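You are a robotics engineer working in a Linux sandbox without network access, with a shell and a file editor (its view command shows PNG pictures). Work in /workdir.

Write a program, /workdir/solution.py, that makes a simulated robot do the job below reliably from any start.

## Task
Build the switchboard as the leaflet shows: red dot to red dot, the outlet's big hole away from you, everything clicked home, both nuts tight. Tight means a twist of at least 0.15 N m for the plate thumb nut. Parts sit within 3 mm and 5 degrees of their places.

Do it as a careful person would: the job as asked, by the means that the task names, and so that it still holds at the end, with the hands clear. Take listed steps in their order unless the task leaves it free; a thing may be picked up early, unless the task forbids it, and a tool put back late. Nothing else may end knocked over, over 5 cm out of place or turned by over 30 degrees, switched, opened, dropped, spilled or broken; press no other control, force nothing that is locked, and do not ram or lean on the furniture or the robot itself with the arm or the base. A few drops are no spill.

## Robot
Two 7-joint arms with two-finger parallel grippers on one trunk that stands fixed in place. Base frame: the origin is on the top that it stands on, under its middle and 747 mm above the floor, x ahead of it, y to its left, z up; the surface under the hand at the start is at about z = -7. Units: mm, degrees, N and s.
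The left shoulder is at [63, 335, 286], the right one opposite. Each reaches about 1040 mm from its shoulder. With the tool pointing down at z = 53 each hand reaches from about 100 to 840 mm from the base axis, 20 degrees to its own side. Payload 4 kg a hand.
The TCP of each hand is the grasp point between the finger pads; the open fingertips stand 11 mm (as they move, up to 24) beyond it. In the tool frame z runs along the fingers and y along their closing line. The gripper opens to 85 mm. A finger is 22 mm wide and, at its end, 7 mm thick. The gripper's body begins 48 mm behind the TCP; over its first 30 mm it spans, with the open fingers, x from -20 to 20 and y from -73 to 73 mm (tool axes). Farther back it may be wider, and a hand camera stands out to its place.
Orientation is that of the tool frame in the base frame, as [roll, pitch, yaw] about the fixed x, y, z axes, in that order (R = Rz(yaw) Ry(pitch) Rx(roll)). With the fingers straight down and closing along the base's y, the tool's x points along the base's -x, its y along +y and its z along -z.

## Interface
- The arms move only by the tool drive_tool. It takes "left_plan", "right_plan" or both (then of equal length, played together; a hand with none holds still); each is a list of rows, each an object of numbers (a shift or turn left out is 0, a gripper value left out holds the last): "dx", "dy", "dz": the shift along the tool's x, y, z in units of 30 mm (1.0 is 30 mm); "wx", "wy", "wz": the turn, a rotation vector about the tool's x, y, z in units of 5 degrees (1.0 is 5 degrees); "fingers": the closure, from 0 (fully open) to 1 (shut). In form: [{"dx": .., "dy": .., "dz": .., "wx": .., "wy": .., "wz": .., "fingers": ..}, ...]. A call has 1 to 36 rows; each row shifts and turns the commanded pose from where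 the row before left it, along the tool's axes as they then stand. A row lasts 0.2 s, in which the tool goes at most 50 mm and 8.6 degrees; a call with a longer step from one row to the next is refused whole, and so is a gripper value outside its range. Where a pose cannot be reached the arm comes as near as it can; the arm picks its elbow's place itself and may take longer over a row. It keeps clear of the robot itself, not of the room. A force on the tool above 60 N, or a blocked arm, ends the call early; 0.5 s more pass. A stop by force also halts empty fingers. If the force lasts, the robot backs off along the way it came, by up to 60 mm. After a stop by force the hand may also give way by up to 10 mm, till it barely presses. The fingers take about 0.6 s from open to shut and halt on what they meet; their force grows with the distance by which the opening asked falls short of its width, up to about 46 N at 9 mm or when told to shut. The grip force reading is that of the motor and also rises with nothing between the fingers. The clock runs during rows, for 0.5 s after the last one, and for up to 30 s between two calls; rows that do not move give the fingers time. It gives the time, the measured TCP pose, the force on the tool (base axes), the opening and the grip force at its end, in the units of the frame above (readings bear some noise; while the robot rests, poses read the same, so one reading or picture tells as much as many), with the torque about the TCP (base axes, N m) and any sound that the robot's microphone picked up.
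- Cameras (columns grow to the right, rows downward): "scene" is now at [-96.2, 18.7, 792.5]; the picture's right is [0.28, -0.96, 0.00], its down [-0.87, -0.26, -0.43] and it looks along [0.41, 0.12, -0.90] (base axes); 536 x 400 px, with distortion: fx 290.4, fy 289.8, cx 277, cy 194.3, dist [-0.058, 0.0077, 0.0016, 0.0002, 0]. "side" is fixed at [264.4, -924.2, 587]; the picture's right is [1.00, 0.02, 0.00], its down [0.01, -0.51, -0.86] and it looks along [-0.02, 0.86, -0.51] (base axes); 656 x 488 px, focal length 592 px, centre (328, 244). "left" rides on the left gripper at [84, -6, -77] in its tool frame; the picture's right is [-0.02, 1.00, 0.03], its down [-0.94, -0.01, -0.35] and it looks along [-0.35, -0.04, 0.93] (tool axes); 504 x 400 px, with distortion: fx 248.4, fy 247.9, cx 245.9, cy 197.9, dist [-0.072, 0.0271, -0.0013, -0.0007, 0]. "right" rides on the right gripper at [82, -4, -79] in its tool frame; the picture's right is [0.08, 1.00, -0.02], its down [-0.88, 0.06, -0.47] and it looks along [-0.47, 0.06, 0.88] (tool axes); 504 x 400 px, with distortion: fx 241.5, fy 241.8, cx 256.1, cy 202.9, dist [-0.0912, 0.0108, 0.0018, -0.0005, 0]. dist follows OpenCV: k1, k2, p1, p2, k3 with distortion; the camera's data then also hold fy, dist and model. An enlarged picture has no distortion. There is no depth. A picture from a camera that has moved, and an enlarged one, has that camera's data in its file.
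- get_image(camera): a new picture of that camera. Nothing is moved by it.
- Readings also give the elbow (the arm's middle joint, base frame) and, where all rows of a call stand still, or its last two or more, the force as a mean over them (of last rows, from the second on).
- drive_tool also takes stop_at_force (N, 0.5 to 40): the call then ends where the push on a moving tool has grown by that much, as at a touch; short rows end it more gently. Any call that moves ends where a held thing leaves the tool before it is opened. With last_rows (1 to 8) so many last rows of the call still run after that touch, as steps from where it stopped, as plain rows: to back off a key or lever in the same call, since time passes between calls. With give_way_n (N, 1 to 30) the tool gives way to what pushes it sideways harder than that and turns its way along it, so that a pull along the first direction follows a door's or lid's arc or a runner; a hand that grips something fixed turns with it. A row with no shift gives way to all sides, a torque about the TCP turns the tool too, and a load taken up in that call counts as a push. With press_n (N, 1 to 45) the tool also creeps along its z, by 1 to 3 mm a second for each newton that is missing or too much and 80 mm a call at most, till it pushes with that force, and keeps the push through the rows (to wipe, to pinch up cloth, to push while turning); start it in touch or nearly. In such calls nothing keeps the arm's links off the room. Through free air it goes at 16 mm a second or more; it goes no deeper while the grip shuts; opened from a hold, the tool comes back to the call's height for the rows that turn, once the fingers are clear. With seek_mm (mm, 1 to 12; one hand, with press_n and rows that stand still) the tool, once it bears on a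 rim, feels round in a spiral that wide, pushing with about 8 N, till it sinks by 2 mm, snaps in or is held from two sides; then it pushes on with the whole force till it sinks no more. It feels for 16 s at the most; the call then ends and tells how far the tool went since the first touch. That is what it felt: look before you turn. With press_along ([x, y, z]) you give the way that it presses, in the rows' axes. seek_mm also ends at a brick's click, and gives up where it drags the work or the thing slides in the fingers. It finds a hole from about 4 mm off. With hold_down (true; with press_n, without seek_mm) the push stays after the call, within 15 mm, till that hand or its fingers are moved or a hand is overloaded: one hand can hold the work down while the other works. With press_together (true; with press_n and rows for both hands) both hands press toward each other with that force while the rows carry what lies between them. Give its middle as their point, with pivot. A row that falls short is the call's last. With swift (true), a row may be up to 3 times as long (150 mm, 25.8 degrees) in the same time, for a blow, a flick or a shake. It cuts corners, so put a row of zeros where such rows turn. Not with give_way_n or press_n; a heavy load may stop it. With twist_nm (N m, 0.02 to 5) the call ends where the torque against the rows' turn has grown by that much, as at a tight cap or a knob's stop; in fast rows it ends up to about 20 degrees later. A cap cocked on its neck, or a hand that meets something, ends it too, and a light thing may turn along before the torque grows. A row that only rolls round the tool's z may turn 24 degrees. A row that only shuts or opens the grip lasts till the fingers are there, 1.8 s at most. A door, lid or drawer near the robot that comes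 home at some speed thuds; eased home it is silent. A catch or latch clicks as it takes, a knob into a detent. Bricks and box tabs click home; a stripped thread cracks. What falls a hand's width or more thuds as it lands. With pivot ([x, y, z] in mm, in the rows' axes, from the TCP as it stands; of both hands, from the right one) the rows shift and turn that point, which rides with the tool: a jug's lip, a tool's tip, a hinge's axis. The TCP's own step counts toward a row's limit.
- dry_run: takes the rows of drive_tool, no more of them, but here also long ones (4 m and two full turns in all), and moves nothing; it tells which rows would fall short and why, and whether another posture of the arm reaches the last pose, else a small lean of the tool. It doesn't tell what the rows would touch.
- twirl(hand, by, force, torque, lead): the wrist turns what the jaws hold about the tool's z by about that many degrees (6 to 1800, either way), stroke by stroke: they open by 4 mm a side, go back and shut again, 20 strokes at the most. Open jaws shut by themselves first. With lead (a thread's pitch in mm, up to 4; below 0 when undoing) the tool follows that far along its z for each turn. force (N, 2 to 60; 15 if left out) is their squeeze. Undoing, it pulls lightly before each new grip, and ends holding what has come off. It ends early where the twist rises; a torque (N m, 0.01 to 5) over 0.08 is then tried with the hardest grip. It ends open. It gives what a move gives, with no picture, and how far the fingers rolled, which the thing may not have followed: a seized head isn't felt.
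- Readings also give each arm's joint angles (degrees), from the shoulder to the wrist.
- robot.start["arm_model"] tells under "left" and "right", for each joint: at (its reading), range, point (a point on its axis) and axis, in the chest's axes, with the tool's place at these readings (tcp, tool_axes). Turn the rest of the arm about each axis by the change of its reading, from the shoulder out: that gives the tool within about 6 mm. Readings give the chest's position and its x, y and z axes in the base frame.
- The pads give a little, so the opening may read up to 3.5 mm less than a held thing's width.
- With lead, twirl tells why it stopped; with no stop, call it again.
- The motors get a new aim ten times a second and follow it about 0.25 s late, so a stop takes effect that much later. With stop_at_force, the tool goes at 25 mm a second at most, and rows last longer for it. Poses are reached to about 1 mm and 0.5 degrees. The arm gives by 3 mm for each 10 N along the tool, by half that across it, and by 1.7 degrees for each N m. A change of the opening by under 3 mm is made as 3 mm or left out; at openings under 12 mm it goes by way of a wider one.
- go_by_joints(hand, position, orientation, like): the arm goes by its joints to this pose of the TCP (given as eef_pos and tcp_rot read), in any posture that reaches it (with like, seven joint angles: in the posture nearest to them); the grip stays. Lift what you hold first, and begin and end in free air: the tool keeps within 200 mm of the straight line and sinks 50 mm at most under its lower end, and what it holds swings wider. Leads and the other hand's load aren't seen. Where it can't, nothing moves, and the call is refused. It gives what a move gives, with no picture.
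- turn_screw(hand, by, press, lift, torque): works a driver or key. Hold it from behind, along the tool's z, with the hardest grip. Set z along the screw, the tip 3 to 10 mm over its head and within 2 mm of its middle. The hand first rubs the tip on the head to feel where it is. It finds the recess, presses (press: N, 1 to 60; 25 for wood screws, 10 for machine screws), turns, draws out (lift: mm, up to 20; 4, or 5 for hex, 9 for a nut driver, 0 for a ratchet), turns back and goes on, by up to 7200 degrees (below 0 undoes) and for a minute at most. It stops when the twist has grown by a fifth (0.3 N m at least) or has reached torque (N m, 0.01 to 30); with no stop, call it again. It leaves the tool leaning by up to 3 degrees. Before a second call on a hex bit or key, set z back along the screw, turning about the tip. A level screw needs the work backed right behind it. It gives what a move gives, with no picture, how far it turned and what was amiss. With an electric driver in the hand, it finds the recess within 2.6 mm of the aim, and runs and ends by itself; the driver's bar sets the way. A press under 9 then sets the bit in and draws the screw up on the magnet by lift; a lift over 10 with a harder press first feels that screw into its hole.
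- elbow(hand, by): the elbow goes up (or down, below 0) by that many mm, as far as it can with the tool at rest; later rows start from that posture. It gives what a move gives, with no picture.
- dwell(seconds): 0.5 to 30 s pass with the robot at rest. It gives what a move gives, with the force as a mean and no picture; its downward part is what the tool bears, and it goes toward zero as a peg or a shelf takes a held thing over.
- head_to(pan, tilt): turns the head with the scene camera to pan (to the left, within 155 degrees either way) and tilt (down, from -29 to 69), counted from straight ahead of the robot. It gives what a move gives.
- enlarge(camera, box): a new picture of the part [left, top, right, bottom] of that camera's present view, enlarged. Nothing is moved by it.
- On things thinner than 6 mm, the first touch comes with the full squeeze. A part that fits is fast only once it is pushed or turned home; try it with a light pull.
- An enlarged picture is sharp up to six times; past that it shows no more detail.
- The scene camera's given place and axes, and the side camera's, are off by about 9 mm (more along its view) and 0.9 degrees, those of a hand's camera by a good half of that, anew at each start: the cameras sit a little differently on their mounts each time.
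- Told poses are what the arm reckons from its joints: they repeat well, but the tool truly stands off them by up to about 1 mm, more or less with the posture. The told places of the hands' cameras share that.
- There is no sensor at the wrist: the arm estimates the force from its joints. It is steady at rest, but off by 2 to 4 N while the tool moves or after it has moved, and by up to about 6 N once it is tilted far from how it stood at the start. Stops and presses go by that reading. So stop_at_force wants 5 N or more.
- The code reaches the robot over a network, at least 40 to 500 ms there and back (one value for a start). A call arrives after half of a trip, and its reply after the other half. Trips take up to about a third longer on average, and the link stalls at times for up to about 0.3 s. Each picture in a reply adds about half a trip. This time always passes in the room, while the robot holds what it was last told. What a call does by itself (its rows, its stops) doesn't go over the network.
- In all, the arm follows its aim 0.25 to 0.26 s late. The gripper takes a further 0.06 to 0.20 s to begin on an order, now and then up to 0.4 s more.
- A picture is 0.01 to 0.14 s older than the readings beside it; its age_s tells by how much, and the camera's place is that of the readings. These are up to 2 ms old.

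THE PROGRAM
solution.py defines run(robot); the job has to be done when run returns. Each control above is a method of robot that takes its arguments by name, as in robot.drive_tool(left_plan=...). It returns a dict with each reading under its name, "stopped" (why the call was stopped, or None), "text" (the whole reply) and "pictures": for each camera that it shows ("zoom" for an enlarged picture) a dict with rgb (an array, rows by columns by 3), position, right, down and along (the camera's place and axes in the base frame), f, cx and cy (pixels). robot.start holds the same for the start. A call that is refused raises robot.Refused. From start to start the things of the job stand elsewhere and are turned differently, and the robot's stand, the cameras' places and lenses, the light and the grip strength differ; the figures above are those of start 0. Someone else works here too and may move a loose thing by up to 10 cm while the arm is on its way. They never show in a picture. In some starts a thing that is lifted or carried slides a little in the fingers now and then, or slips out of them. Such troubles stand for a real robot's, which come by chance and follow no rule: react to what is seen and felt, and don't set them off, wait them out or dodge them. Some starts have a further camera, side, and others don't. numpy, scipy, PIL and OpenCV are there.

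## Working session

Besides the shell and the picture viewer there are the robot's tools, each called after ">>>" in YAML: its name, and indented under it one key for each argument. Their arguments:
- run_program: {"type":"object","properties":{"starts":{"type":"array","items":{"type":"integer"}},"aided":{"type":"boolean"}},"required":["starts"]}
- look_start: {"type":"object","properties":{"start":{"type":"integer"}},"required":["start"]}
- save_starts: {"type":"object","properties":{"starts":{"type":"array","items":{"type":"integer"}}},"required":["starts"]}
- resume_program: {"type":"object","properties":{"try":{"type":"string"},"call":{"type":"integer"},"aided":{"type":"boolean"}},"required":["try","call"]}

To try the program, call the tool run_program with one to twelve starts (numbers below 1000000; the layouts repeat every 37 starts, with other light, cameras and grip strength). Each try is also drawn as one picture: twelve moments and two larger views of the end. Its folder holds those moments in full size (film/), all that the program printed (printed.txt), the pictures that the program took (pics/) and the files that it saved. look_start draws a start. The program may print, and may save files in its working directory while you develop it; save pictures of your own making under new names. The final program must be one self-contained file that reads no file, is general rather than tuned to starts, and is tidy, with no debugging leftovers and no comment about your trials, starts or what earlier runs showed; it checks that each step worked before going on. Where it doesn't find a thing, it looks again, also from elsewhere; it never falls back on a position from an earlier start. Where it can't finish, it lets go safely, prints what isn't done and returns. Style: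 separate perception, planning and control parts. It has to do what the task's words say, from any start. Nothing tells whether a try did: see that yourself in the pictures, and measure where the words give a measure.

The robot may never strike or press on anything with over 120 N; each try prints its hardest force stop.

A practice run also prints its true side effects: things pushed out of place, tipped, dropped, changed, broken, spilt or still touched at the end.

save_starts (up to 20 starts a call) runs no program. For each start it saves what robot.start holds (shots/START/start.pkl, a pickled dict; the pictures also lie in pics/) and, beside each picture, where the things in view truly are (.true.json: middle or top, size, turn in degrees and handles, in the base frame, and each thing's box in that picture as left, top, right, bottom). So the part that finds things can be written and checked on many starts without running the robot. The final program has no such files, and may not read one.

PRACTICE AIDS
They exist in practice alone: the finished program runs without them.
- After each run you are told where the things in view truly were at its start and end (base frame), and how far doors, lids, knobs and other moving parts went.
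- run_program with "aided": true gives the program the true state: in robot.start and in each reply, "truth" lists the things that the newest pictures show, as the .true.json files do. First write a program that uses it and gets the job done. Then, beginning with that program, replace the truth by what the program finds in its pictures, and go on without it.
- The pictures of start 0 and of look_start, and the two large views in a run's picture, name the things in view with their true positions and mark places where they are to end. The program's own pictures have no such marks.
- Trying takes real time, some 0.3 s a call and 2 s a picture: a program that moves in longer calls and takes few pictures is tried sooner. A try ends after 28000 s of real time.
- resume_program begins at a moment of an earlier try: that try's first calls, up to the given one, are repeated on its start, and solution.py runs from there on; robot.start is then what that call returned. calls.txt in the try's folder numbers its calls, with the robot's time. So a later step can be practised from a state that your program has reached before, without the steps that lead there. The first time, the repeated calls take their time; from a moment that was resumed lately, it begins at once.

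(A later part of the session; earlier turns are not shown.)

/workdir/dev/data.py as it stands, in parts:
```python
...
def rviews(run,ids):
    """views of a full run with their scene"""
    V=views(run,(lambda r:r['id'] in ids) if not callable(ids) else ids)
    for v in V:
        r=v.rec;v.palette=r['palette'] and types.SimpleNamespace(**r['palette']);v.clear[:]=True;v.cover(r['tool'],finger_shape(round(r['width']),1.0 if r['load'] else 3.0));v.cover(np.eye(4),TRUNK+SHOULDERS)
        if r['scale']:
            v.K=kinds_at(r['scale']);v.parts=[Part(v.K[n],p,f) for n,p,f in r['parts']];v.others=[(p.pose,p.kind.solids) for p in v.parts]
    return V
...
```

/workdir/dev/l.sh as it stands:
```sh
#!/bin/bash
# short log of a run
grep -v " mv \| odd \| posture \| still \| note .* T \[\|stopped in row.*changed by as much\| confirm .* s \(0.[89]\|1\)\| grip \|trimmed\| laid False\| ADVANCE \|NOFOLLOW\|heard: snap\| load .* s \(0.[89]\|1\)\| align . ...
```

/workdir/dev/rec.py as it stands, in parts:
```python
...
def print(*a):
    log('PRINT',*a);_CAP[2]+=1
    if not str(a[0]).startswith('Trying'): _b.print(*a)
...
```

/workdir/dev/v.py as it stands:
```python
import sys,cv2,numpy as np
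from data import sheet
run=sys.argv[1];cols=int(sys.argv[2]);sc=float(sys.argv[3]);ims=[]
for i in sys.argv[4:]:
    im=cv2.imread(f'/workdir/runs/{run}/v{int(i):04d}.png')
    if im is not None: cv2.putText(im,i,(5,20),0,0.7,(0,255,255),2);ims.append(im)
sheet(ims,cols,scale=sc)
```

View /workdir/runs/022_start2/film.png

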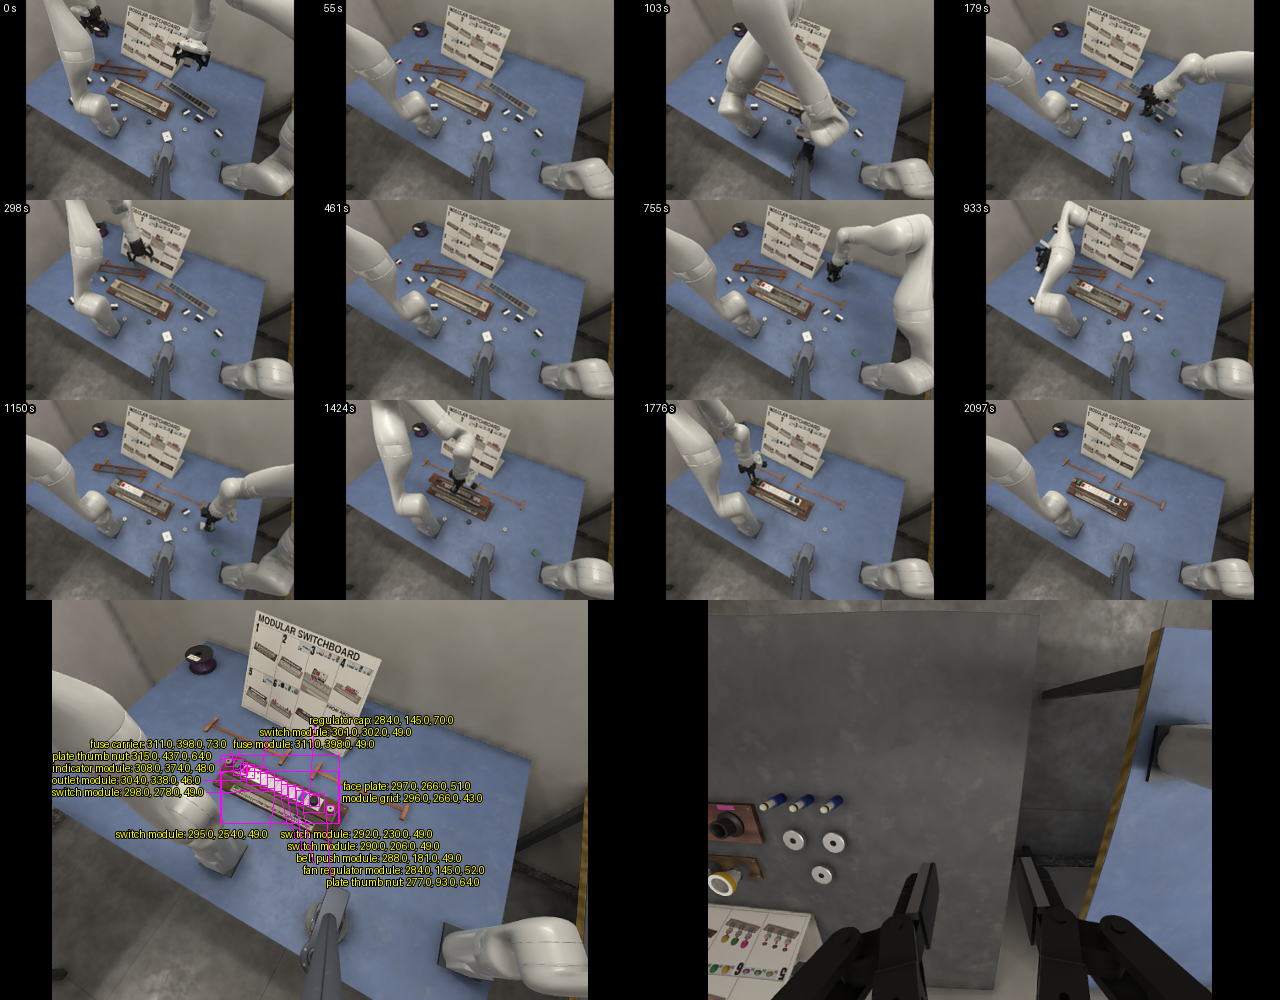

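```bash
cd /workdir && cp -r src tmp/src_022 && grep "note plate\|note grid" runs/022_start3/out.txt | cut -c1-140; ids=$(cd dev; python - <<'EOF'
from data import *
V=rviews('022_start3',lambda r:'inspect_long' in r['tag'])
print(*[v.id for v in V[4:12]])
EOF
); echo $ids; python dev/v.py 022_start3 4 0.8 $ids 2>/dev/null; for s in 2 9 8; do echo == $s; dev/l.sh 022_start$s 130 | grep -v " move \| felt \|pressed 22\|ACCEPT\|laid\|calib" ; done
```

```text
[295 c161] note grid [440.5 345.6   9.5] 0 m 0.80 s 0.98 T [0.5 0.6 0.5] tilt 0
293 296 791 794 839 842 888 891
== 2
[272 c150] box [296.4 264.9 39.7] -96.18 1.0215 0.96
[519 c290] pressed [-1.3 0.3 0.1]
[549 c308] verify grid 2.8 0.9 0.1 m 0.72 s 0.91 T [0.8 -0.3 0.8] tilt 0
[680 c383] pressed 34 [-0.3 0.2 0.4]
[786 c437] PRINT Trying again: the fingers didn't get the switch.
[816 c459] note regulator [-49. 550.8 14.7] 90 m 0.70 s 0.06 T none
[836 c472] note regulator [-42.6 610.2 11.5] 91 m 0.62 s 0.06 T none
[852 c481] note regulator [594.2 405.8 -6.9] 42 m 0.57 s 0.29 T none
[869 c490] note regulator [581.7 343.8 3.6] 42 m 0.68 s 0.23 T none
[888 c499] note regulator [565.6 280.3 15.1] 60 m 0.67 s 0.20 T none
[902 c506] note nut [289.8 618.7 1.1] 0 m 0.03 s 0.38 T WRONG switch [1.8 -12.3 -1.9] tilt 90
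[1037 c586] pressed 34 [0.6 0.1 0.9]
[1179 c667] pressed 34 [-0.4 -0.1 0.2]
[1328 c749] pressed 34 [0.4 0.1 0.2]
[1385 c777] pressed 34 [-0.6 -0.4 0.9]
[1436 c804] sought {} [0.4 0.3 10.8]
[1439 c805] .. the left tool went since the first touch: [-1.0, 0.9, -11.6] stopped in row 7 (left hand): it sank and bears again,
[1440 c806] sought {'seek_mm': 3} [1.5 -0.4 -0.9]
[1444 c808] pressed [1.5 -0.4 -1.3]
[1470 c824] align grid [1. -0.2 0. ] -0.23 0.65 774
[1470 c824] verify plate 2.8 1.8 1.4 m 0.62 s 0.88 T [0.9 -1.1 0.2] tilt 0
[1526 c851] pressed 34 [-1.3 -0.1 -2.4]
[1624 c929] PRINT Trying again: no hand can take the nut.
[1630 c962] PRINT Trying again: no hand can take the nut.
[1638 c995] PRINT Trying again: no hand can take the nut.
[1713 c1029] align box [0.3 -0. -0. ] 0.04 1.0 94
[1776 c1033] .. fingers rolled: 720.0 strokes: 6
[1776 c1033] twirl None [-0.2 0.6 -2.3] [0.3 0.4 -0.3] 32.8
[1835 c1035] .. fingers rolled: 720.0 strokes: 6
[1835 c1035] twirl None [-0.1 0.6 -4. ] [-0.5 0.4 -0.5] 32.1
[1874 c1037] .. fingers rolled: 353.0 strokes: 5 stopped: the twist at the wrist rose to the torque asked for
[1874 c1037] twirl the twist at the wrist rose to the torque asked for [-0.4 0.9 -5.1] [0.2 0.3 -15.3] 32.1
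[1883 c1045] verify nut 2.2 0.4 -0.3 m 0.48 s 1.00 T [0.1 -0.3 -0.1] tilt 0
[1957 c1063] .. fingers rolled: 720.0 strokes: 5
[1957 c1063] twirl None [-0.5 0.5 -1.8] [0.2 -0.1 179.5] 32.1
[1960 c1064] .. left hand out of reach, approached as far as the arm can: row 11 (row 11: joint 6, 7 at its end (1 is at the shoul
[1963 c1066] PRINT Trying again: the left hand ended 3 mm and 99 degrees short.
[2032 c1078] .. fingers rolled: 720.0 strokes: 5
[2032 c1078] twirl None [-0. 0.7 -1.5] [0.6 -0.9 -180. ] 32.1
[2069 c1081] .. fingers rolled: 375.0 strokes: 4 stopped: the twist at the wrist rose to the torque asked for
[2069 c1081] twirl the twist at the wrist rose to the torque asked for [0.5 0.3 -2.3] [0.5 0.3 -162. ] 32.1
[2081 c1090] verify nut 2.2 0.1 1.2 m 0.55 s 0.89 T [0.4 -0.5 1.5] tilt 0
[2096 c1094] PRINT The switchboard is built.
[2096 c1094] END rss 240 cpu 125
== 9
[342 c151] box [282. 85.6 36.2] -96.72 0.9409 0.98
[609 c287] pressed [0.8 0.3 0.8]
[628 c301] verify grid 2.8 1.1 1.0 m 0.63 s 0.95 T [-0.8 -0.1 0.7] tilt 0
[726 c338] .. stopped in row 10 (left hand): the held thing left the tool; the commanded pose is now the measured one
[726 c338] PRINT Trying again: the fuse slipped in the left hand.
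[907 c414] confirm [0. -0. 0.] [-0. 0. -0.] m 0.00 s 0.00 T [-0.5 0.1 -0.5] tilt 90
[907 c414] PRINT Trying again: the indicator isn't where it was.
[933 c426] confirm [-0. -0. 0.] [0. 0. -0.] m 0.00 s 0.00 T [-0.7 0.3 0.2] tilt 90
[933 c426] PRINT Trying again: the indicator isn't where it was.
[959 c438] confirm [0. 0. 0.] [-0. 0. 0.] m 0.00 s 0.00 T [-0.8 0.3 0.2] tilt 90
[959 c438] PRINT Trying again: the indicator isn't where it was.
[986 c450] confirm [-0. -0. -0.] [0. -0. 0.] m 0.00 s 0.00 T [-0.6 0.1 0.6] tilt 90
[986 c450] PRINT Trying again: the indicator isn't where it was.
[1012 c462] confirm [0. 0. 0.] [-0. -0. 0.] m 0.00 s 0.00 T [-0.7 0. 0.4] tilt 90
[1012 c462] PRINT Trying again: the indicator isn't where it was.
[1040 c474] confirm [-0. -0. 0.] [0. -0. -0.] m 0.00 s 0.00 T [-0.7 -0. 0. ] tilt 90
[1040 c474] PRINT Trying again: the indicator isn't where it was.
[1066 c486] confirm [0. -0. 0.] [0. 0. -0.] m 0.00 s 0.00 T [-0.8 0.3 -0.1] tilt 90
[1066 c486] PRINT Trying again: the indicator isn't where it was.
[1280 c580] pressed 34 [0.2 -0.2 0.6]
[1734 c790] pressed 34 [-0.2 0.4 0.2]
[1795 c821] .. stopped in row 17 (left hand): the held thing left the tool; the commanded pose is now the measured one
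[1795 c821] PRINT Trying again: the switch slipped in the left hand.
[1968 c906] confirm [-0.5 2.4 -2. ] [0.7 -0.8 -0.7] m 0.73 s 0.78 T [-1.2 1.1 -2.5] tilt 90
[2092 c966] sought {} [0.1 0.3 1.5]
[2100 c970] pressed 34 [0.1 0.5 1.5]
[2104 c972] pressed 45 [0.2 0.5 -0.4]
[2175 c1004] sought {} [-0.3 0. -0.7]
[2179 c1006] pressed [-0.3 0. -0.7]
[2218 c1024] verify plate 2.8 0.3 0.1 m 0.70 s 0.93 T [-1. -0.1 -0.1] tilt 0
[2265 c1045] pressed 34 [-0.6 0.5 -0.2]
[2355 c1085] align grid [-0.2 -0.1 -0. ] -0.01 1.0 168
[2449 c1112] .. fingers rolled: 720.0 strokes: 5
[2449 c1112] twirl None [0.2 -0. -1.5] [0.5 -0.1 180. ] 31.2
[2453 c1113] .. right hand out of reach, approached as far as the arm can: row 12 (row 12: joint 7 at its end (1 is at the shoulde
[2455 c1115] .. right hand out of reach, approached as far as the arm can: row 2 (row 2: joint 7 at its end (1 is at the shoulder)
[2455 c1115] PRINT Trying again: the right hand ended 41 mm and 0 degrees short.
[2457 c1116] .. right hand out of reach, approached as far as the arm can: row 2 (row 2: joint 7 at its end (1 is at the shoulder)
[2529 c1127] .. fingers rolled: 720.0 strokes: 5
[2529 c1127] twirl None [0.6 -0.4 -1. ] [0.3 -0.1 179.6] 31.7
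[2533 c1128] .. right hand out of reach, approached as far as the arm can: row 10 (row 10: joint 7 at its end (1 is at the shoulde
[2535 c1130] .. right hand out of reach, approached as far as the arm can: row 2 (row 2: joint 7 at its end (1 is at the shoulder)
[2535 c1130] PRINT Trying again: the right hand ended 41 mm and 1 degrees short.
[2537 c1131] .. right hand out of reach, approached as far as the arm can: row 2 (row 2: joint 7 at its end (1 is at the shoulder)
[2588 c1141] .. fingers rolled: 385.0 strokes: 4 stopped: the twist at the wrist rose to the torque asked for
[2588 c1141] twirl the twist at the wrist rose to the torque asked for [0.5 -0.5 -0.7] [0.1 0. 174.1] 31.2
[2622 c1154] verify nut 2.2 0.6 0.5 m 0.35 s 0.95 T [-1. 0.3 0.6] tilt 0
[2705 c1174] .. fingers rolled: 720.0 strokes: 5
[2705 c1174] twirl None [0.2 0. -2.1] [-0.1 -0.9 180. ] 31.2
[2709 c1175] .. left hand out of reach, approached as far as the arm can: row 10 (row 10: joint 6, 7 at its end (1 is at the shoul
[2712 c1177] PRINT Trying again: the left hand ended 2 mm and 108 degrees short.
[2785 c1189] .. fingers rolled: 720.0 strokes: 5
[2785 c1189] twirl None [0.6 -0.4 -2. ] [-0.5 0.3 179.9] 30.4
[2788 c1190] .. left hand out of reach, approached as far as the arm can: row 10 (row 10: joint 6, 7 at its end (1 is at the shoul
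[2792 c1192] PRINT Trying again: the left hand ended 1 mm and 108 degrees short.
[2852 c1203] .. fingers rolled: 373.0 strokes: 5 stopped: the twist at the wrist rose to the torque asked for
[2852 c1203] twirl the twist at the wrist rose to the torque asked for [0.7 0.3 -0.8] [0.5 -0.2 -32.6] 29.1
[2864 c1211] verify nut 2.2 0.3 0.4 m 0.29 s 0.98 T [-0.5 -0.6 0.4] tilt 0
[2877 c1214] PRINT The switchboard is built.
[2877 c1214] END rss 270 cpu 125
== 8
[283 c146] box [338. -227.8 40. ] -83.62 1.0698 0.95
[375 c185] note nut [211.5 -902.2 1.7] 90 m -0.04 s 0.00 T none
[560 c293] pressed [0.8 0.3 0.9]
[596 c312] verify grid 2.8 0.8 1.2 m 0.71 s 0.97 T [0.2 -0.4 0.1] tilt 0
[665 c350] pressed 34 [-0. 0.4 0.6]
[739 c391] pressed 34 [-0.1 0.6 0.9]
[796 c418] pressed 34 [-0.3 0.1 0.7]
[869 c455] .. stops so far: 1 stopped in row 4 (left hand): the arm was blocked (arm near the robot's body); the commanded pose is
[869 c455] PRINT Trying again: the left arm stopped: stopped in row 4 (left hand): the arm was blocked (arm near the robot's body)
[871 c456] .. stops so far: 1
[874 c458] .. stops so far: 1
[877 c459] .. stops so far: 1
[878 c461] .. stops so far: 1
[880 c462] .. stops so far: 1
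[882 c463] .. stops so far: 1
[884 c464] .. stops so far: 1
[885 c465] .. stops so far: 1
[887 c466] .. stops so far: 1
[891 c468] .. stops so far: 1
[894 c471] .. stops so far: 1
[895 c472] .. stops so far: 1
[901 c475] .. stops so far: 1
[902 c476] .. stops so far: 1
[904 c477] .. stops so far: 1
[914 c479] .. stops so far: 1
[916 c480] .. stops so far: 1
[920 c481] .. stops so far: 1
[928 c483] .. stops so far: 1
[930 c484] .. stops so far: 1
[933 c485] .. stops so far: 1
[934 c487] .. stops so far: 1
[936 c488] .. stops so far: 1
[938 c489] .. stops so far: 1
[940 c490] .. stops so far: 1
[942 c491] .. stops so far: 1
[943 c492] .. stops so far: 1
[946 c494] .. stops so far: 1
[947 c496] .. stops so far: 1
[950 c497] .. stops so far: 1
[952 c498] .. stops so far: 1
[954 c499] .. stops so far: 1
[964 c501] .. stops so far: 1
[966 c502] .. stops so far: 1
[970 c503] .. stops so far: 1
[978 c505] .. stops so far: 1
[981 c506] .. stops so far: 1
[984 c507] .. stops so far: 1
[986 c509] .. stops so far: 1
[987 c510] .. stops so far: 1
[988 c511] .. stops so far: 1
[991 c512] .. stops so far: 1
[992 c513] .. stops so far: 1
[994 c514] .. stops so far: 1
[995 c515] .. stops so far: 1
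[1001 c517] .. stops so far: 1
[1002 c519] .. stops so far: 1
[1005 c520] .. stops so far: 1
[1006 c521] .. stops so far: 1
[1008 c522] .. stops so far: 1
[1016 c524] .. stops so far: 1
[1021 c525] .. stops so far: 1
[1025 c526] .. stops so far: 1
[1033 c528] .. stops so far: 1
[1037 c529] .. stops so far: 1
[1038 c531] .. stops so far: 1
[1040 c532] .. stops so far: 1
[1041 c533] .. stops so far: 1
[1042 c534] .. stops so far: 1
[1044 c535] .. stops so far: 1
[1046 c536] .. stops so far: 1
[1048 c537] .. stops so far: 1
[1050 c538] .. stops so far: 1
[1054 c540] .. stops so far: 1
[1057 c543] .. stops so far: 1
[1058 c544] .. stops so far: 1
[1062 c546] .. stops so far: 1
[1064 c547] .. stops so far: 1
[1067 c549] .. stops so far: 1
[1067 c549] pressed 34 [-0.3 0.2 -0.1]
[1069 c550] .. stops so far: 1
[1070 c551] .. stops so far: 1
[1079 c553] .. stops so far: 1
[1080 c555] .. stops so far: 1
[1082 c556] .. stops so far: 1
[1084 c557] .. stops so far: 1
[1086 c558] .. stops so far: 1
[1088 c559] .. stops so far: 1
[1089 c560] .. stops so far: 1
[1089 c568] PRINT Trying again: the right hand finds no way with the switch.
[1096 c570] .. stops so far: 1
[1098 c572] .. stops so far: 1
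[1100 c574] .. stops so far: 1
[1102 c575] .. stops so far: 1
[1104 c576] .. stops so far: 1
[1105 c577] .. stops so far: 1
[1106 c578] .. stops so far: 1
[1115 c580] .. stops so far: 1
[1116 c581] .. stops so far: 1
[1119 c582] .. stops so far: 1
[1126 c584] .. stops so far: 1
[1129 c585] .. stops so far: 1
[1130 c587] .. stops so far: 1
[1132 c588] .. stops so far: 1
[1134 c589] .. stops so far: 1
[1136 c590] .. stops so far: 1
[1137 c591] .. stops so far: 1
[1139 c592] .. stops so far: 1
[1145 c594] .. stops so far: 1
[1147 c597] .. stops so far: 1
[1148 c598] .. stops so far: 1
[1153 c600] .. stops so far: 1
[1154 c601] .. stops so far: 1
[1158 c603] .. stops so far: 1
[1158 c603] pressed 34 [0. -0.6 -0.8]
[1159 c604] .. stops so far: 1
[1161 c605] .. stops so far: 1
[1172 c607] .. stops so far: 1
[1175 c608] .. stops so far: 1
[1178 c609] .. stops so far: 1
[1186 c611] .. stops so far: 1
[1191 c612] .. stops so far: 1
[1192 c614] .. stops so far: 1
[1194 c615] .. stops so far: 1
[1196 c616] .. stops so far: 1
[1198 c617] .. stops so far: 1
[1200 c618] .. stops so far: 1
[1202 c619] .. stops so far: 1
[1208 c621] .. stops so far: 1
[1209 c623] .. stops so far: 1
[1212 c624] .. stops so far: 1
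[1214 c625] .. stops so far: 1
[1215 c626] .. stops so far: 1
[1219 c628] .. stops so far: 1
[1221 c630] .. stops so far: 1
[1222 c631] .. stops so far: 1
[1225 c632] .. stops so far: 1
[1227 c633] .. stops so far: 1
[1228 c634] .. stops so far: 1
[1230 c635] .. stops so far: 1
[1237 c637] .. stops so far: 1
[1239 c640] .. stops so far: 1
[1240 c641] .. stops so far: 1
[1246 c644] .. stops so far: 1
[1248 c645] .. stops so far: 1
[1250 c646] .. stops so far: 1
[1256 c648] .. stops so far: 1
[1258 c650] .. stops so far: 1
[1259 c651] .. stops so far: 1
[1260 c652] .. stops so far: 1
[1263 c653] .. stops so far: 1
[1265 c654] .. stops so far: 1
[1266 c655] .. stops so far: 1
[1268 c656] .. stops so far: 1
[1271 c658] .. stops so far: 1
[1272 c660] .. stops so far: 1
[1275 c661] .. stops so far: 1
[1277 c662] .. stops so far: 1
[1279 c663] .. stops so far: 1
[1288 c665] .. stops so far: 1
[1291 c666] .. stops so far: 1
[1291 c667] confirm [7.1 0.1 -3.8] [-0.9 0.3 -1. ] m 0.73 s 0.61 T [4.1 0.1 -4.7] tilt 83
[1291 c667] PRINT Trying again: the switch has shifted.
[1293 c668] .. stops so far: 1
[1298 c670] .. stops so far: 1
[1298 c671] confirm [3.8 -1.7 -2. ] [-1.2 3.7 -3.6] m 0.73 s 0.62 T [8. -1.6 -6.7] tilt 83
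[1299 c672] .. stops so far: 1
[1300 c673] .. stops so far: 1
[1303 c674] .. stops so far: 1
[1305 c675] .. stops so far: 1
[1306 c676] .. stops so far: 1
[1308 c677] .. stops so far: 1
[1313 c679] .. stops so far: 1
[1313 c680] load [-0.4 -0. 0. ] [-0. 0.1 0. ] m 0.68 s 0.51 T [-5.7 0.2 -9.3] tilt 5
[1314 c681] .. stops so far: 1
[1317 c682] .. stops so far: 1
[1318 c683] .. stops so far: 1
[1320 c684] .. stops so far: 1
[1324 c686] .. stops so far: 1
[1324 c687] PRINT Trying again: the switch has shifted.
[1326 c688] .. stops so far: 1
[1328 c690] .. stops so far: 1
[1329 c692] .. stops so far: 1
[1331 c693] .. stops so far: 1
[1333 c694] .. stops so far: 1
[1335 c695] .. stops so far: 1
[1337 c696] .. stops so far: 1
[1338 c697] .. stops so far: 1
[1344 c699] .. stops so far: 1
[1347 c702] .. stops so far: 1
[1348 c703] .. stops so far: 1
[1349 c704] .. stops so far: 1
[1354 c706] .. stops so far: 1
[1355 c707] .. stops so far: 1
[1359 c709] .. stops so far: 1
[1359 c709] pressed 34 [-0.2 0.2 0.3]
[1360 c710] .. stops so far: 1
[1362 c711] .. stops so far: 1
[1370 c713] .. stops so far: 1
[1371 c715] .. stops so far: 1
[1373 c716] .. stops so far: 1
[1374 c717] .. stops so far: 1
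[1376 c718] .. stops so far: 1
[1378 c719] .. stops so far: 1
[1380 c720] .. stops so far: 1
[1381 c721] .. stops so far: 1
[1388 c723] .. stops so far: 1
[1390 c725] .. stops so far: 1
[1394 c727] .. stops so far: 1
[1396 c728] .. stops so far: 1
[1399 c730] .. stops so far: 1
[1401 c732] .. stops so far: 1
[1402 c733] .. stops so far: 1
[1405 c734] .. stops so far: 1
[1406 c735] .. stops so far: 1
[1408 c736] .. stops so far: 1
[1410 c737] .. stops so far: 1
[1415 c739] .. stops so far: 1
[1418 c742] .. stops so far: 1
[1419 c743] .. stops so far: 1
[1420 c744] .. stops so far: 1
[1425 c746] .. stops so far: 1
[1427 c748] .. stops so far: 1
[1429 c749] .. stops so far: 1
[1434 c751] .. stops so far: 1
[1435 c753] .. stops so far: 1
[1436 c754] .. stops so far: 1
[1439 c755] .. stops so far: 1
[1441 c756] .. stops so far: 1
[1443 c757] .. stops so far: 1
[1444 c758] .. stops so far: 1
[1450 c760] .. stops so far: 1
[1450 c761] load [-1.3 -1.5 12. ] [-0.3 1.9 2.3] m 0.18 s 0.42 T [0.6 4.7 -5.4] tilt 3
[1453 c763] .. stops so far: 1
[1454 c764] .. stops so far: 1
[1455 c765] .. stops so far: 1
[1456 c766] .. stops so far: 1
[1457 c767] .. stops so far: 1
[1462 c769] .. stops so far: 1
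[1464 c770] .. stops so far: 1
[1467 c772] .. stops so far: 1
[1467 c772] pressed 34 [-0.2 0.3 6.1]
[1469 c773] .. stops so far: 1
[1470 c774] .. stops so far: 1
[1472 c775] .. stops so far: 1
[1474 c777] .. stops so far: 1
[1476 c778] .. stops so far: 1
[1480 c780] .. stops so far: 1
[1481 c781] .. stops so far: 1
[1481 c781] pushed [0.3 -0.4 0.4]
[1483 c782] .. stops so far: 1
[1485 c783] .. stops so far: 1
[1487 c785] .. stops so far: 1
[1491 c788] .. stops so far: 1
[1491 c789] verify regulator 2.5 0.1 -0.0 m 0.25 s 0.97 T [-0.2 -0.3 -0.5] tilt 0
[1495 c791] .. stops so far: 1
[1496 c793] .. stops so far: 1
[1498 c794] .. stops so far: 1
[1499 c795] .. stops so far: 1
[1501 c796] .. stops so far: 1
[1503 c797] .. stops so far: 1
[1505 c798] .. stops so far: 1
[1506 c799] .. stops so far: 1
[1513 c801] .. stops so far: 1
[1516 c804] .. stops so far: 1
[1517 c805] .. stops so far: 1
[1518 c806] .. stops so far: 1
[1519 c807] .. stops so far: 1
[1520 c808] .. stops so far: 1
[1525 c810] .. stops so far: 1
[1526 c811] .. stops so far: 1
[1526 c811] sought {} [-0.1 0.4 11.3]
[1531 c812] .. the right tool went since the first touch: [-2.3, -0.7, -11.0] stops so far: 1 stopped in row 7 (right hand): it sa
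[1533 c813] .. stops so far: 1
[1533 c813] sought {'seek_mm': 3} [-1.3 -1.5 -0.2]
[1535 c814] .. stops so far: 1
[1536 c815] .. stops so far: 1
[1536 c815] pressed [-1.3 -1.4 -0.3]
[1537 c816] .. stops so far: 1
[1539 c817] .. stops so far: 1
[1542 c819] .. stops so far: 1
[1545 c820] .. stops so far: 1
[1549 c823] .. stops so far: 1
[1553 c826] .. stops so far: 1
[1557 c829] .. stops so far: 1
[1557 c830] align grid [0.3 -0.6 0.2] 0.13 0.6 603
[1557 c830] verify plate 2.8 1.6 0.2 m 0.69 s 0.89 T [0.7 0.2 -0.6] tilt 0
[1562 c832] .. stops so far: 1
[1564 c834] .. stops so far: 1
[1565 c835] .. stops so far: 1
[1568 c836] .. stops so far: 1
[1569 c837] .. stops so far: 1
[1571 c838] .. stops so far: 1
[1572 c839] .. stops so far: 1
[1576 c841] .. stops so far: 1
[1576 c843] align grid [-0.1 -0.2 0. ] -0.02 0.28 8
[1579 c844] .. stops so far: 1
[1580 c845] .. stops so far: 1
[1584 c847] .. stops so far: 1
[1585 c848] .. stops so far: 1
[1585 c848] sought {} [0.4 -0. 1.8]
[1587 c849] .. stops so far: 1
[1588 c850] .. stops so far: 1
[1592 c852] .. stops so far: 1
[1592 c852] pressed 34 [0.5 -0.2 -0.5]
[1593 c853] .. stops so far: 1
[1595 c854] .. stops so far: 1
[1600 c856] .. stops so far: 1
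[1602 c858] .. stops so far: 1
[1603 c859] .. stops so far: 1
[1606 c860] .. stops so far: 1
[1607 c861] .. stops so far: 1
[1609 c862] .. stops so far: 1
[1610 c863] .. stops so far: 1
[1616 c865] .. stops so far: 1
[1617 c867] .. stops so far: 1
[1620 c868] .. stops so far: 1
[1621 c869] .. stops so far: 1
[1623 c870] .. stops so far: 1
[1627 c872] .. stops so far: 1
[1628 c874] .. stops so far: 1
[1630 c875] .. stops so far: 1
[1632 c876] .. stops so far: 1
[1634 c877] .. stops so far: 1
[1636 c878] .. stops so far: 1
[1637 c879] .. stops so far: 1
[1644 c881] .. stops so far: 1
[1646 c884] .. stops so far: 1
[1647 c885] .. stops so far: 1
[1648 c886] .. stops so far: 1
[1651 c887] .. stops so far: 1
[1654 c889] .. stops so far: 1
[1656 c890] .. stops so far: 1
[1657 c891] .. stops so far: 1
[1666 c893] .. stops so far: 1
[1668 c894] .. stops so far: 1
[1672 c895] .. stops so far: 1
[1680 c897] .. stops so far: 1
[1682 c898] .. stops so far: 1
[1685 c899] .. stops so far: 1
[1687 c901] .. stops so far: 1
[1688 c902] .. stops so far: 1
[1691 c903] .. stops so far: 1
[1692 c904] .. stops so far: 1
[1694 c905] .. stops so far: 1
[1695 c906] .. stops so far: 1
[1700 c908] .. stops so far: 1
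[1700 c910] align box [-0.3 -0.2 -0. ] 0.01 1.0 129
[1702 c911] .. stops so far: 1
[1703 c912] .. stops so far: 1
[1707 c914] .. stops so far: 1
[1708 c915] .. stops so far: 1
[1708 c915] sought {} [0.4 -0.1 7.7]
[1711 c916] .. stops so far: 1
[1713 c919] .. stops so far: 1
[1714 c920] .. stops so far: 1
[1718 c922] .. stops so far: 1
[1719 c923] .. stops so far: 1
[1719 c923] sought {} [0.2 0.3 7.3]
[1721 c924] .. stops so far: 1
[1724 c927] .. stops so far: 1
[1725 c928] .. stops so far: 1
[1728 c930] .. stops so far: 1
[1730 c931] .. stops so far: 1
[1730 c931] sought {} [0.5 0.3 7.8]
[1732 c932] .. stops so far: 1
[1734 c935] .. stops so far: 1
[1735 c936] .. stops so far: 1
[1739 c938] .. stops so far: 1
[1740 c939] .. stops so far: 1
[1740 c939] sought {} [-0.4 -0.5 7.6]
[1742 c940] PRINT Trying again: the nut doesn't go into its place.
[1745 c942] .. stops so far: 1
[1747 c943] .. stops so far: 1
[1748 c944] .. stops so far: 1
[1750 c946] .. stops so far: 1
[1752 c948] .. stops so far: 1
[1753 c949] .. stops so far: 1
[1754 c950] .. stops so far: 1
[1757 c951] .. stops so far: 1
[1758 c952] .. stops so far: 1
[1808 c954] .. stops so far: 1 fingers rolled: 720.0 strokes: 5
[1808 c954] twirl None [-0.3 0.2 -2.3] [-1.3 -0.9 -179.9] 34.0
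[1813 c955] .. stops so far: 1
[1861 c956] .. stops so far: 1 fingers rolled: 720.0 strokes: 5
[1861 c956] twirl None [0.2 -0.2 -3.4] [1. 0.5 179.9] 33.1
[1865 c957] .. left hand out of reach, approached as far as the arm can: row 10 (row 10: joint 6, 7 at its end (1 is at the should
[1866 c958] .. stops so far: 1
[1868 c959] .. stops so far: 1
[1868 c959] PRINT Trying again: the left hand ended 0 mm and 103 degrees short.
[1869 c960] .. stops so far: 1
[1877 c962] .. stops so far: 1
[1880 c963] .. stops so far: 1
[1882 c965] .. stops so far: 1
[1883 c966] .. stops so far: 1
[1884 c967] .. stops so far: 1
[1885 c968] .. stops so far: 1
[1888 c969] .. stops so far: 1
[1889 c970] .. stops so far: 1
[1948 c972] .. stops so far: 1 fingers rolled: 720.0 strokes: 6
[1948 c972] twirl None [0.2 0.1 -2. ] [0.4 0.5 0.2] 35.2
[1949 c973] .. stops so far: 1
[1960 c974] .. stops so far: 1 fingers rolled: 1.0 strokes: 2 stopped: the twist at the wrist rose to the torque asked for
[1960 c974] twirl the twist at the wrist rose to the torque asked for [-0.1 0.1 -2. ] [0.2 -0. -11.9] 34.8
[1962 c975] .. stops so far: 1
[1963 c976] .. stops so far: 1
[1966 c978] .. stops so far: 1
[1969 c981] .. stops so far: 1
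[1969 c982] verify nut 2.2 0.2 0.7 m 0.30 s 0.96 T [-0.2 -0.8 -0.4] tilt 0
[1979 c984] .. stops so far: 1
[1983 c985] .. stops so far: 1
[1988 c987] .. stops so far: 1
[1989 c989] .. stops so far: 1
[1991 c990] .. stops so far: 1
[1993 c991] .. stops so far: 1
[1995 c992] .. stops so far: 1
[1996 c993] .. stops so far: 1
[1998 c994] .. stops so far: 1
[2000 c996] .. stops so far: 1 stopped in row 7 (right hand): the held thing left the tool; the commanded pose is now the measured
[2000 c996] PRINT Trying again: the nut slipped in the right hand.
[2002 c997] .. stops so far: 1
[2005 c999] .. stops so far: 1
[2008 c1002] .. stops so far: 1
[2013 c1005] .. stops so far: 1
[2016 c1008] .. stops so far: 1
[2020 c1011] .. stops so far: 1
[2026 c1014] .. stops so far: 1
[2029 c1017] .. stops so far: 1
[2036 c1020] .. stops so far: 1
[2038 c1022] .. stops so far: 1
[2040 c1023] .. stops so far: 1
[2042 c1024] .. stops so far: 1
[2044 c1025] .. stops so far: 1
[2046 c1026] .. stops so far: 1
[2047 c1027] .. stops so far: 1
[2053 c1029] .. stops so far: 1
[2054 c1031] .. stops so far: 1
[2057 c1032] .. stops so far: 1
[2059 c1033] .. stops so far: 1
[2061 c1034] .. stops so far: 1
[2066 c1036] .. stops so far: 1
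[2067 c1038] .. stops so far: 1
[2069 c1039] .. stops so far: 1
[2071 c1040] .. stops so far: 1
[2073 c1041] .. stops so far: 1
[2074 c1042] .. stops so far: 1
[2076 c1043] .. stops so far: 1
[2081 c1045] .. stops so far: 1
[2084 c1048] .. stops so far: 1
[2085 c1049] .. stops so far: 1
[2135 c1051] .. stops so far: 1 fingers rolled: 720.0 strokes: 5
[2135 c1051] twirl None [-0.5 -0.1 -1.9] [-0.1 1.3 179.5] 33.1
[2140 c1052] .. stops so far: 1
[2198 c1053] .. stops so far: 1 fingers rolled: 720.0 strokes: 5
[2198 c1053] twirl None [-0.1 -0.3 -4.2] [-0.7 0.4 0. ] 33.1
[2199 c1054] .. stops so far: 1
[2256 c1055] .. stops so far: 1 fingers rolled: 720.0 strokes: 5
[2256 c1055] twirl None [-0.8 -0. -6.1] [-0.5 0.3 -0.5] 33.1
[2257 c1056] .. stops so far: 1
[2277 c1057] .. stops so far: 1 fingers rolled: 11.0 strokes: 2 stopped: the twist at the wrist rose to the torque asked for
[2277 c1057] twirl the twist at the wrist rose to the torque asked for [-0.3 -1.1 -6.2] [-0.3 0.2 157.2] 33.1
[2278 c1058] .. stops so far: 1
[2280 c1059] .. stops so far: 1
[2283 c1061] .. stops so far: 1
[2287 c1064] .. stops so far: 1
[2287 c1065] verify nut 2.2 0.4 0.8 m 0.27 s 0.95 T [0.3 0.1 -0.2] tilt 0
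[2295 c1067] .. stops so far: 1
[2298 c1068] .. stops so far: 1
[2298 c1068] PRINT The switchboard is built.
[2298 c1068] END rss 256 cpu 105
```

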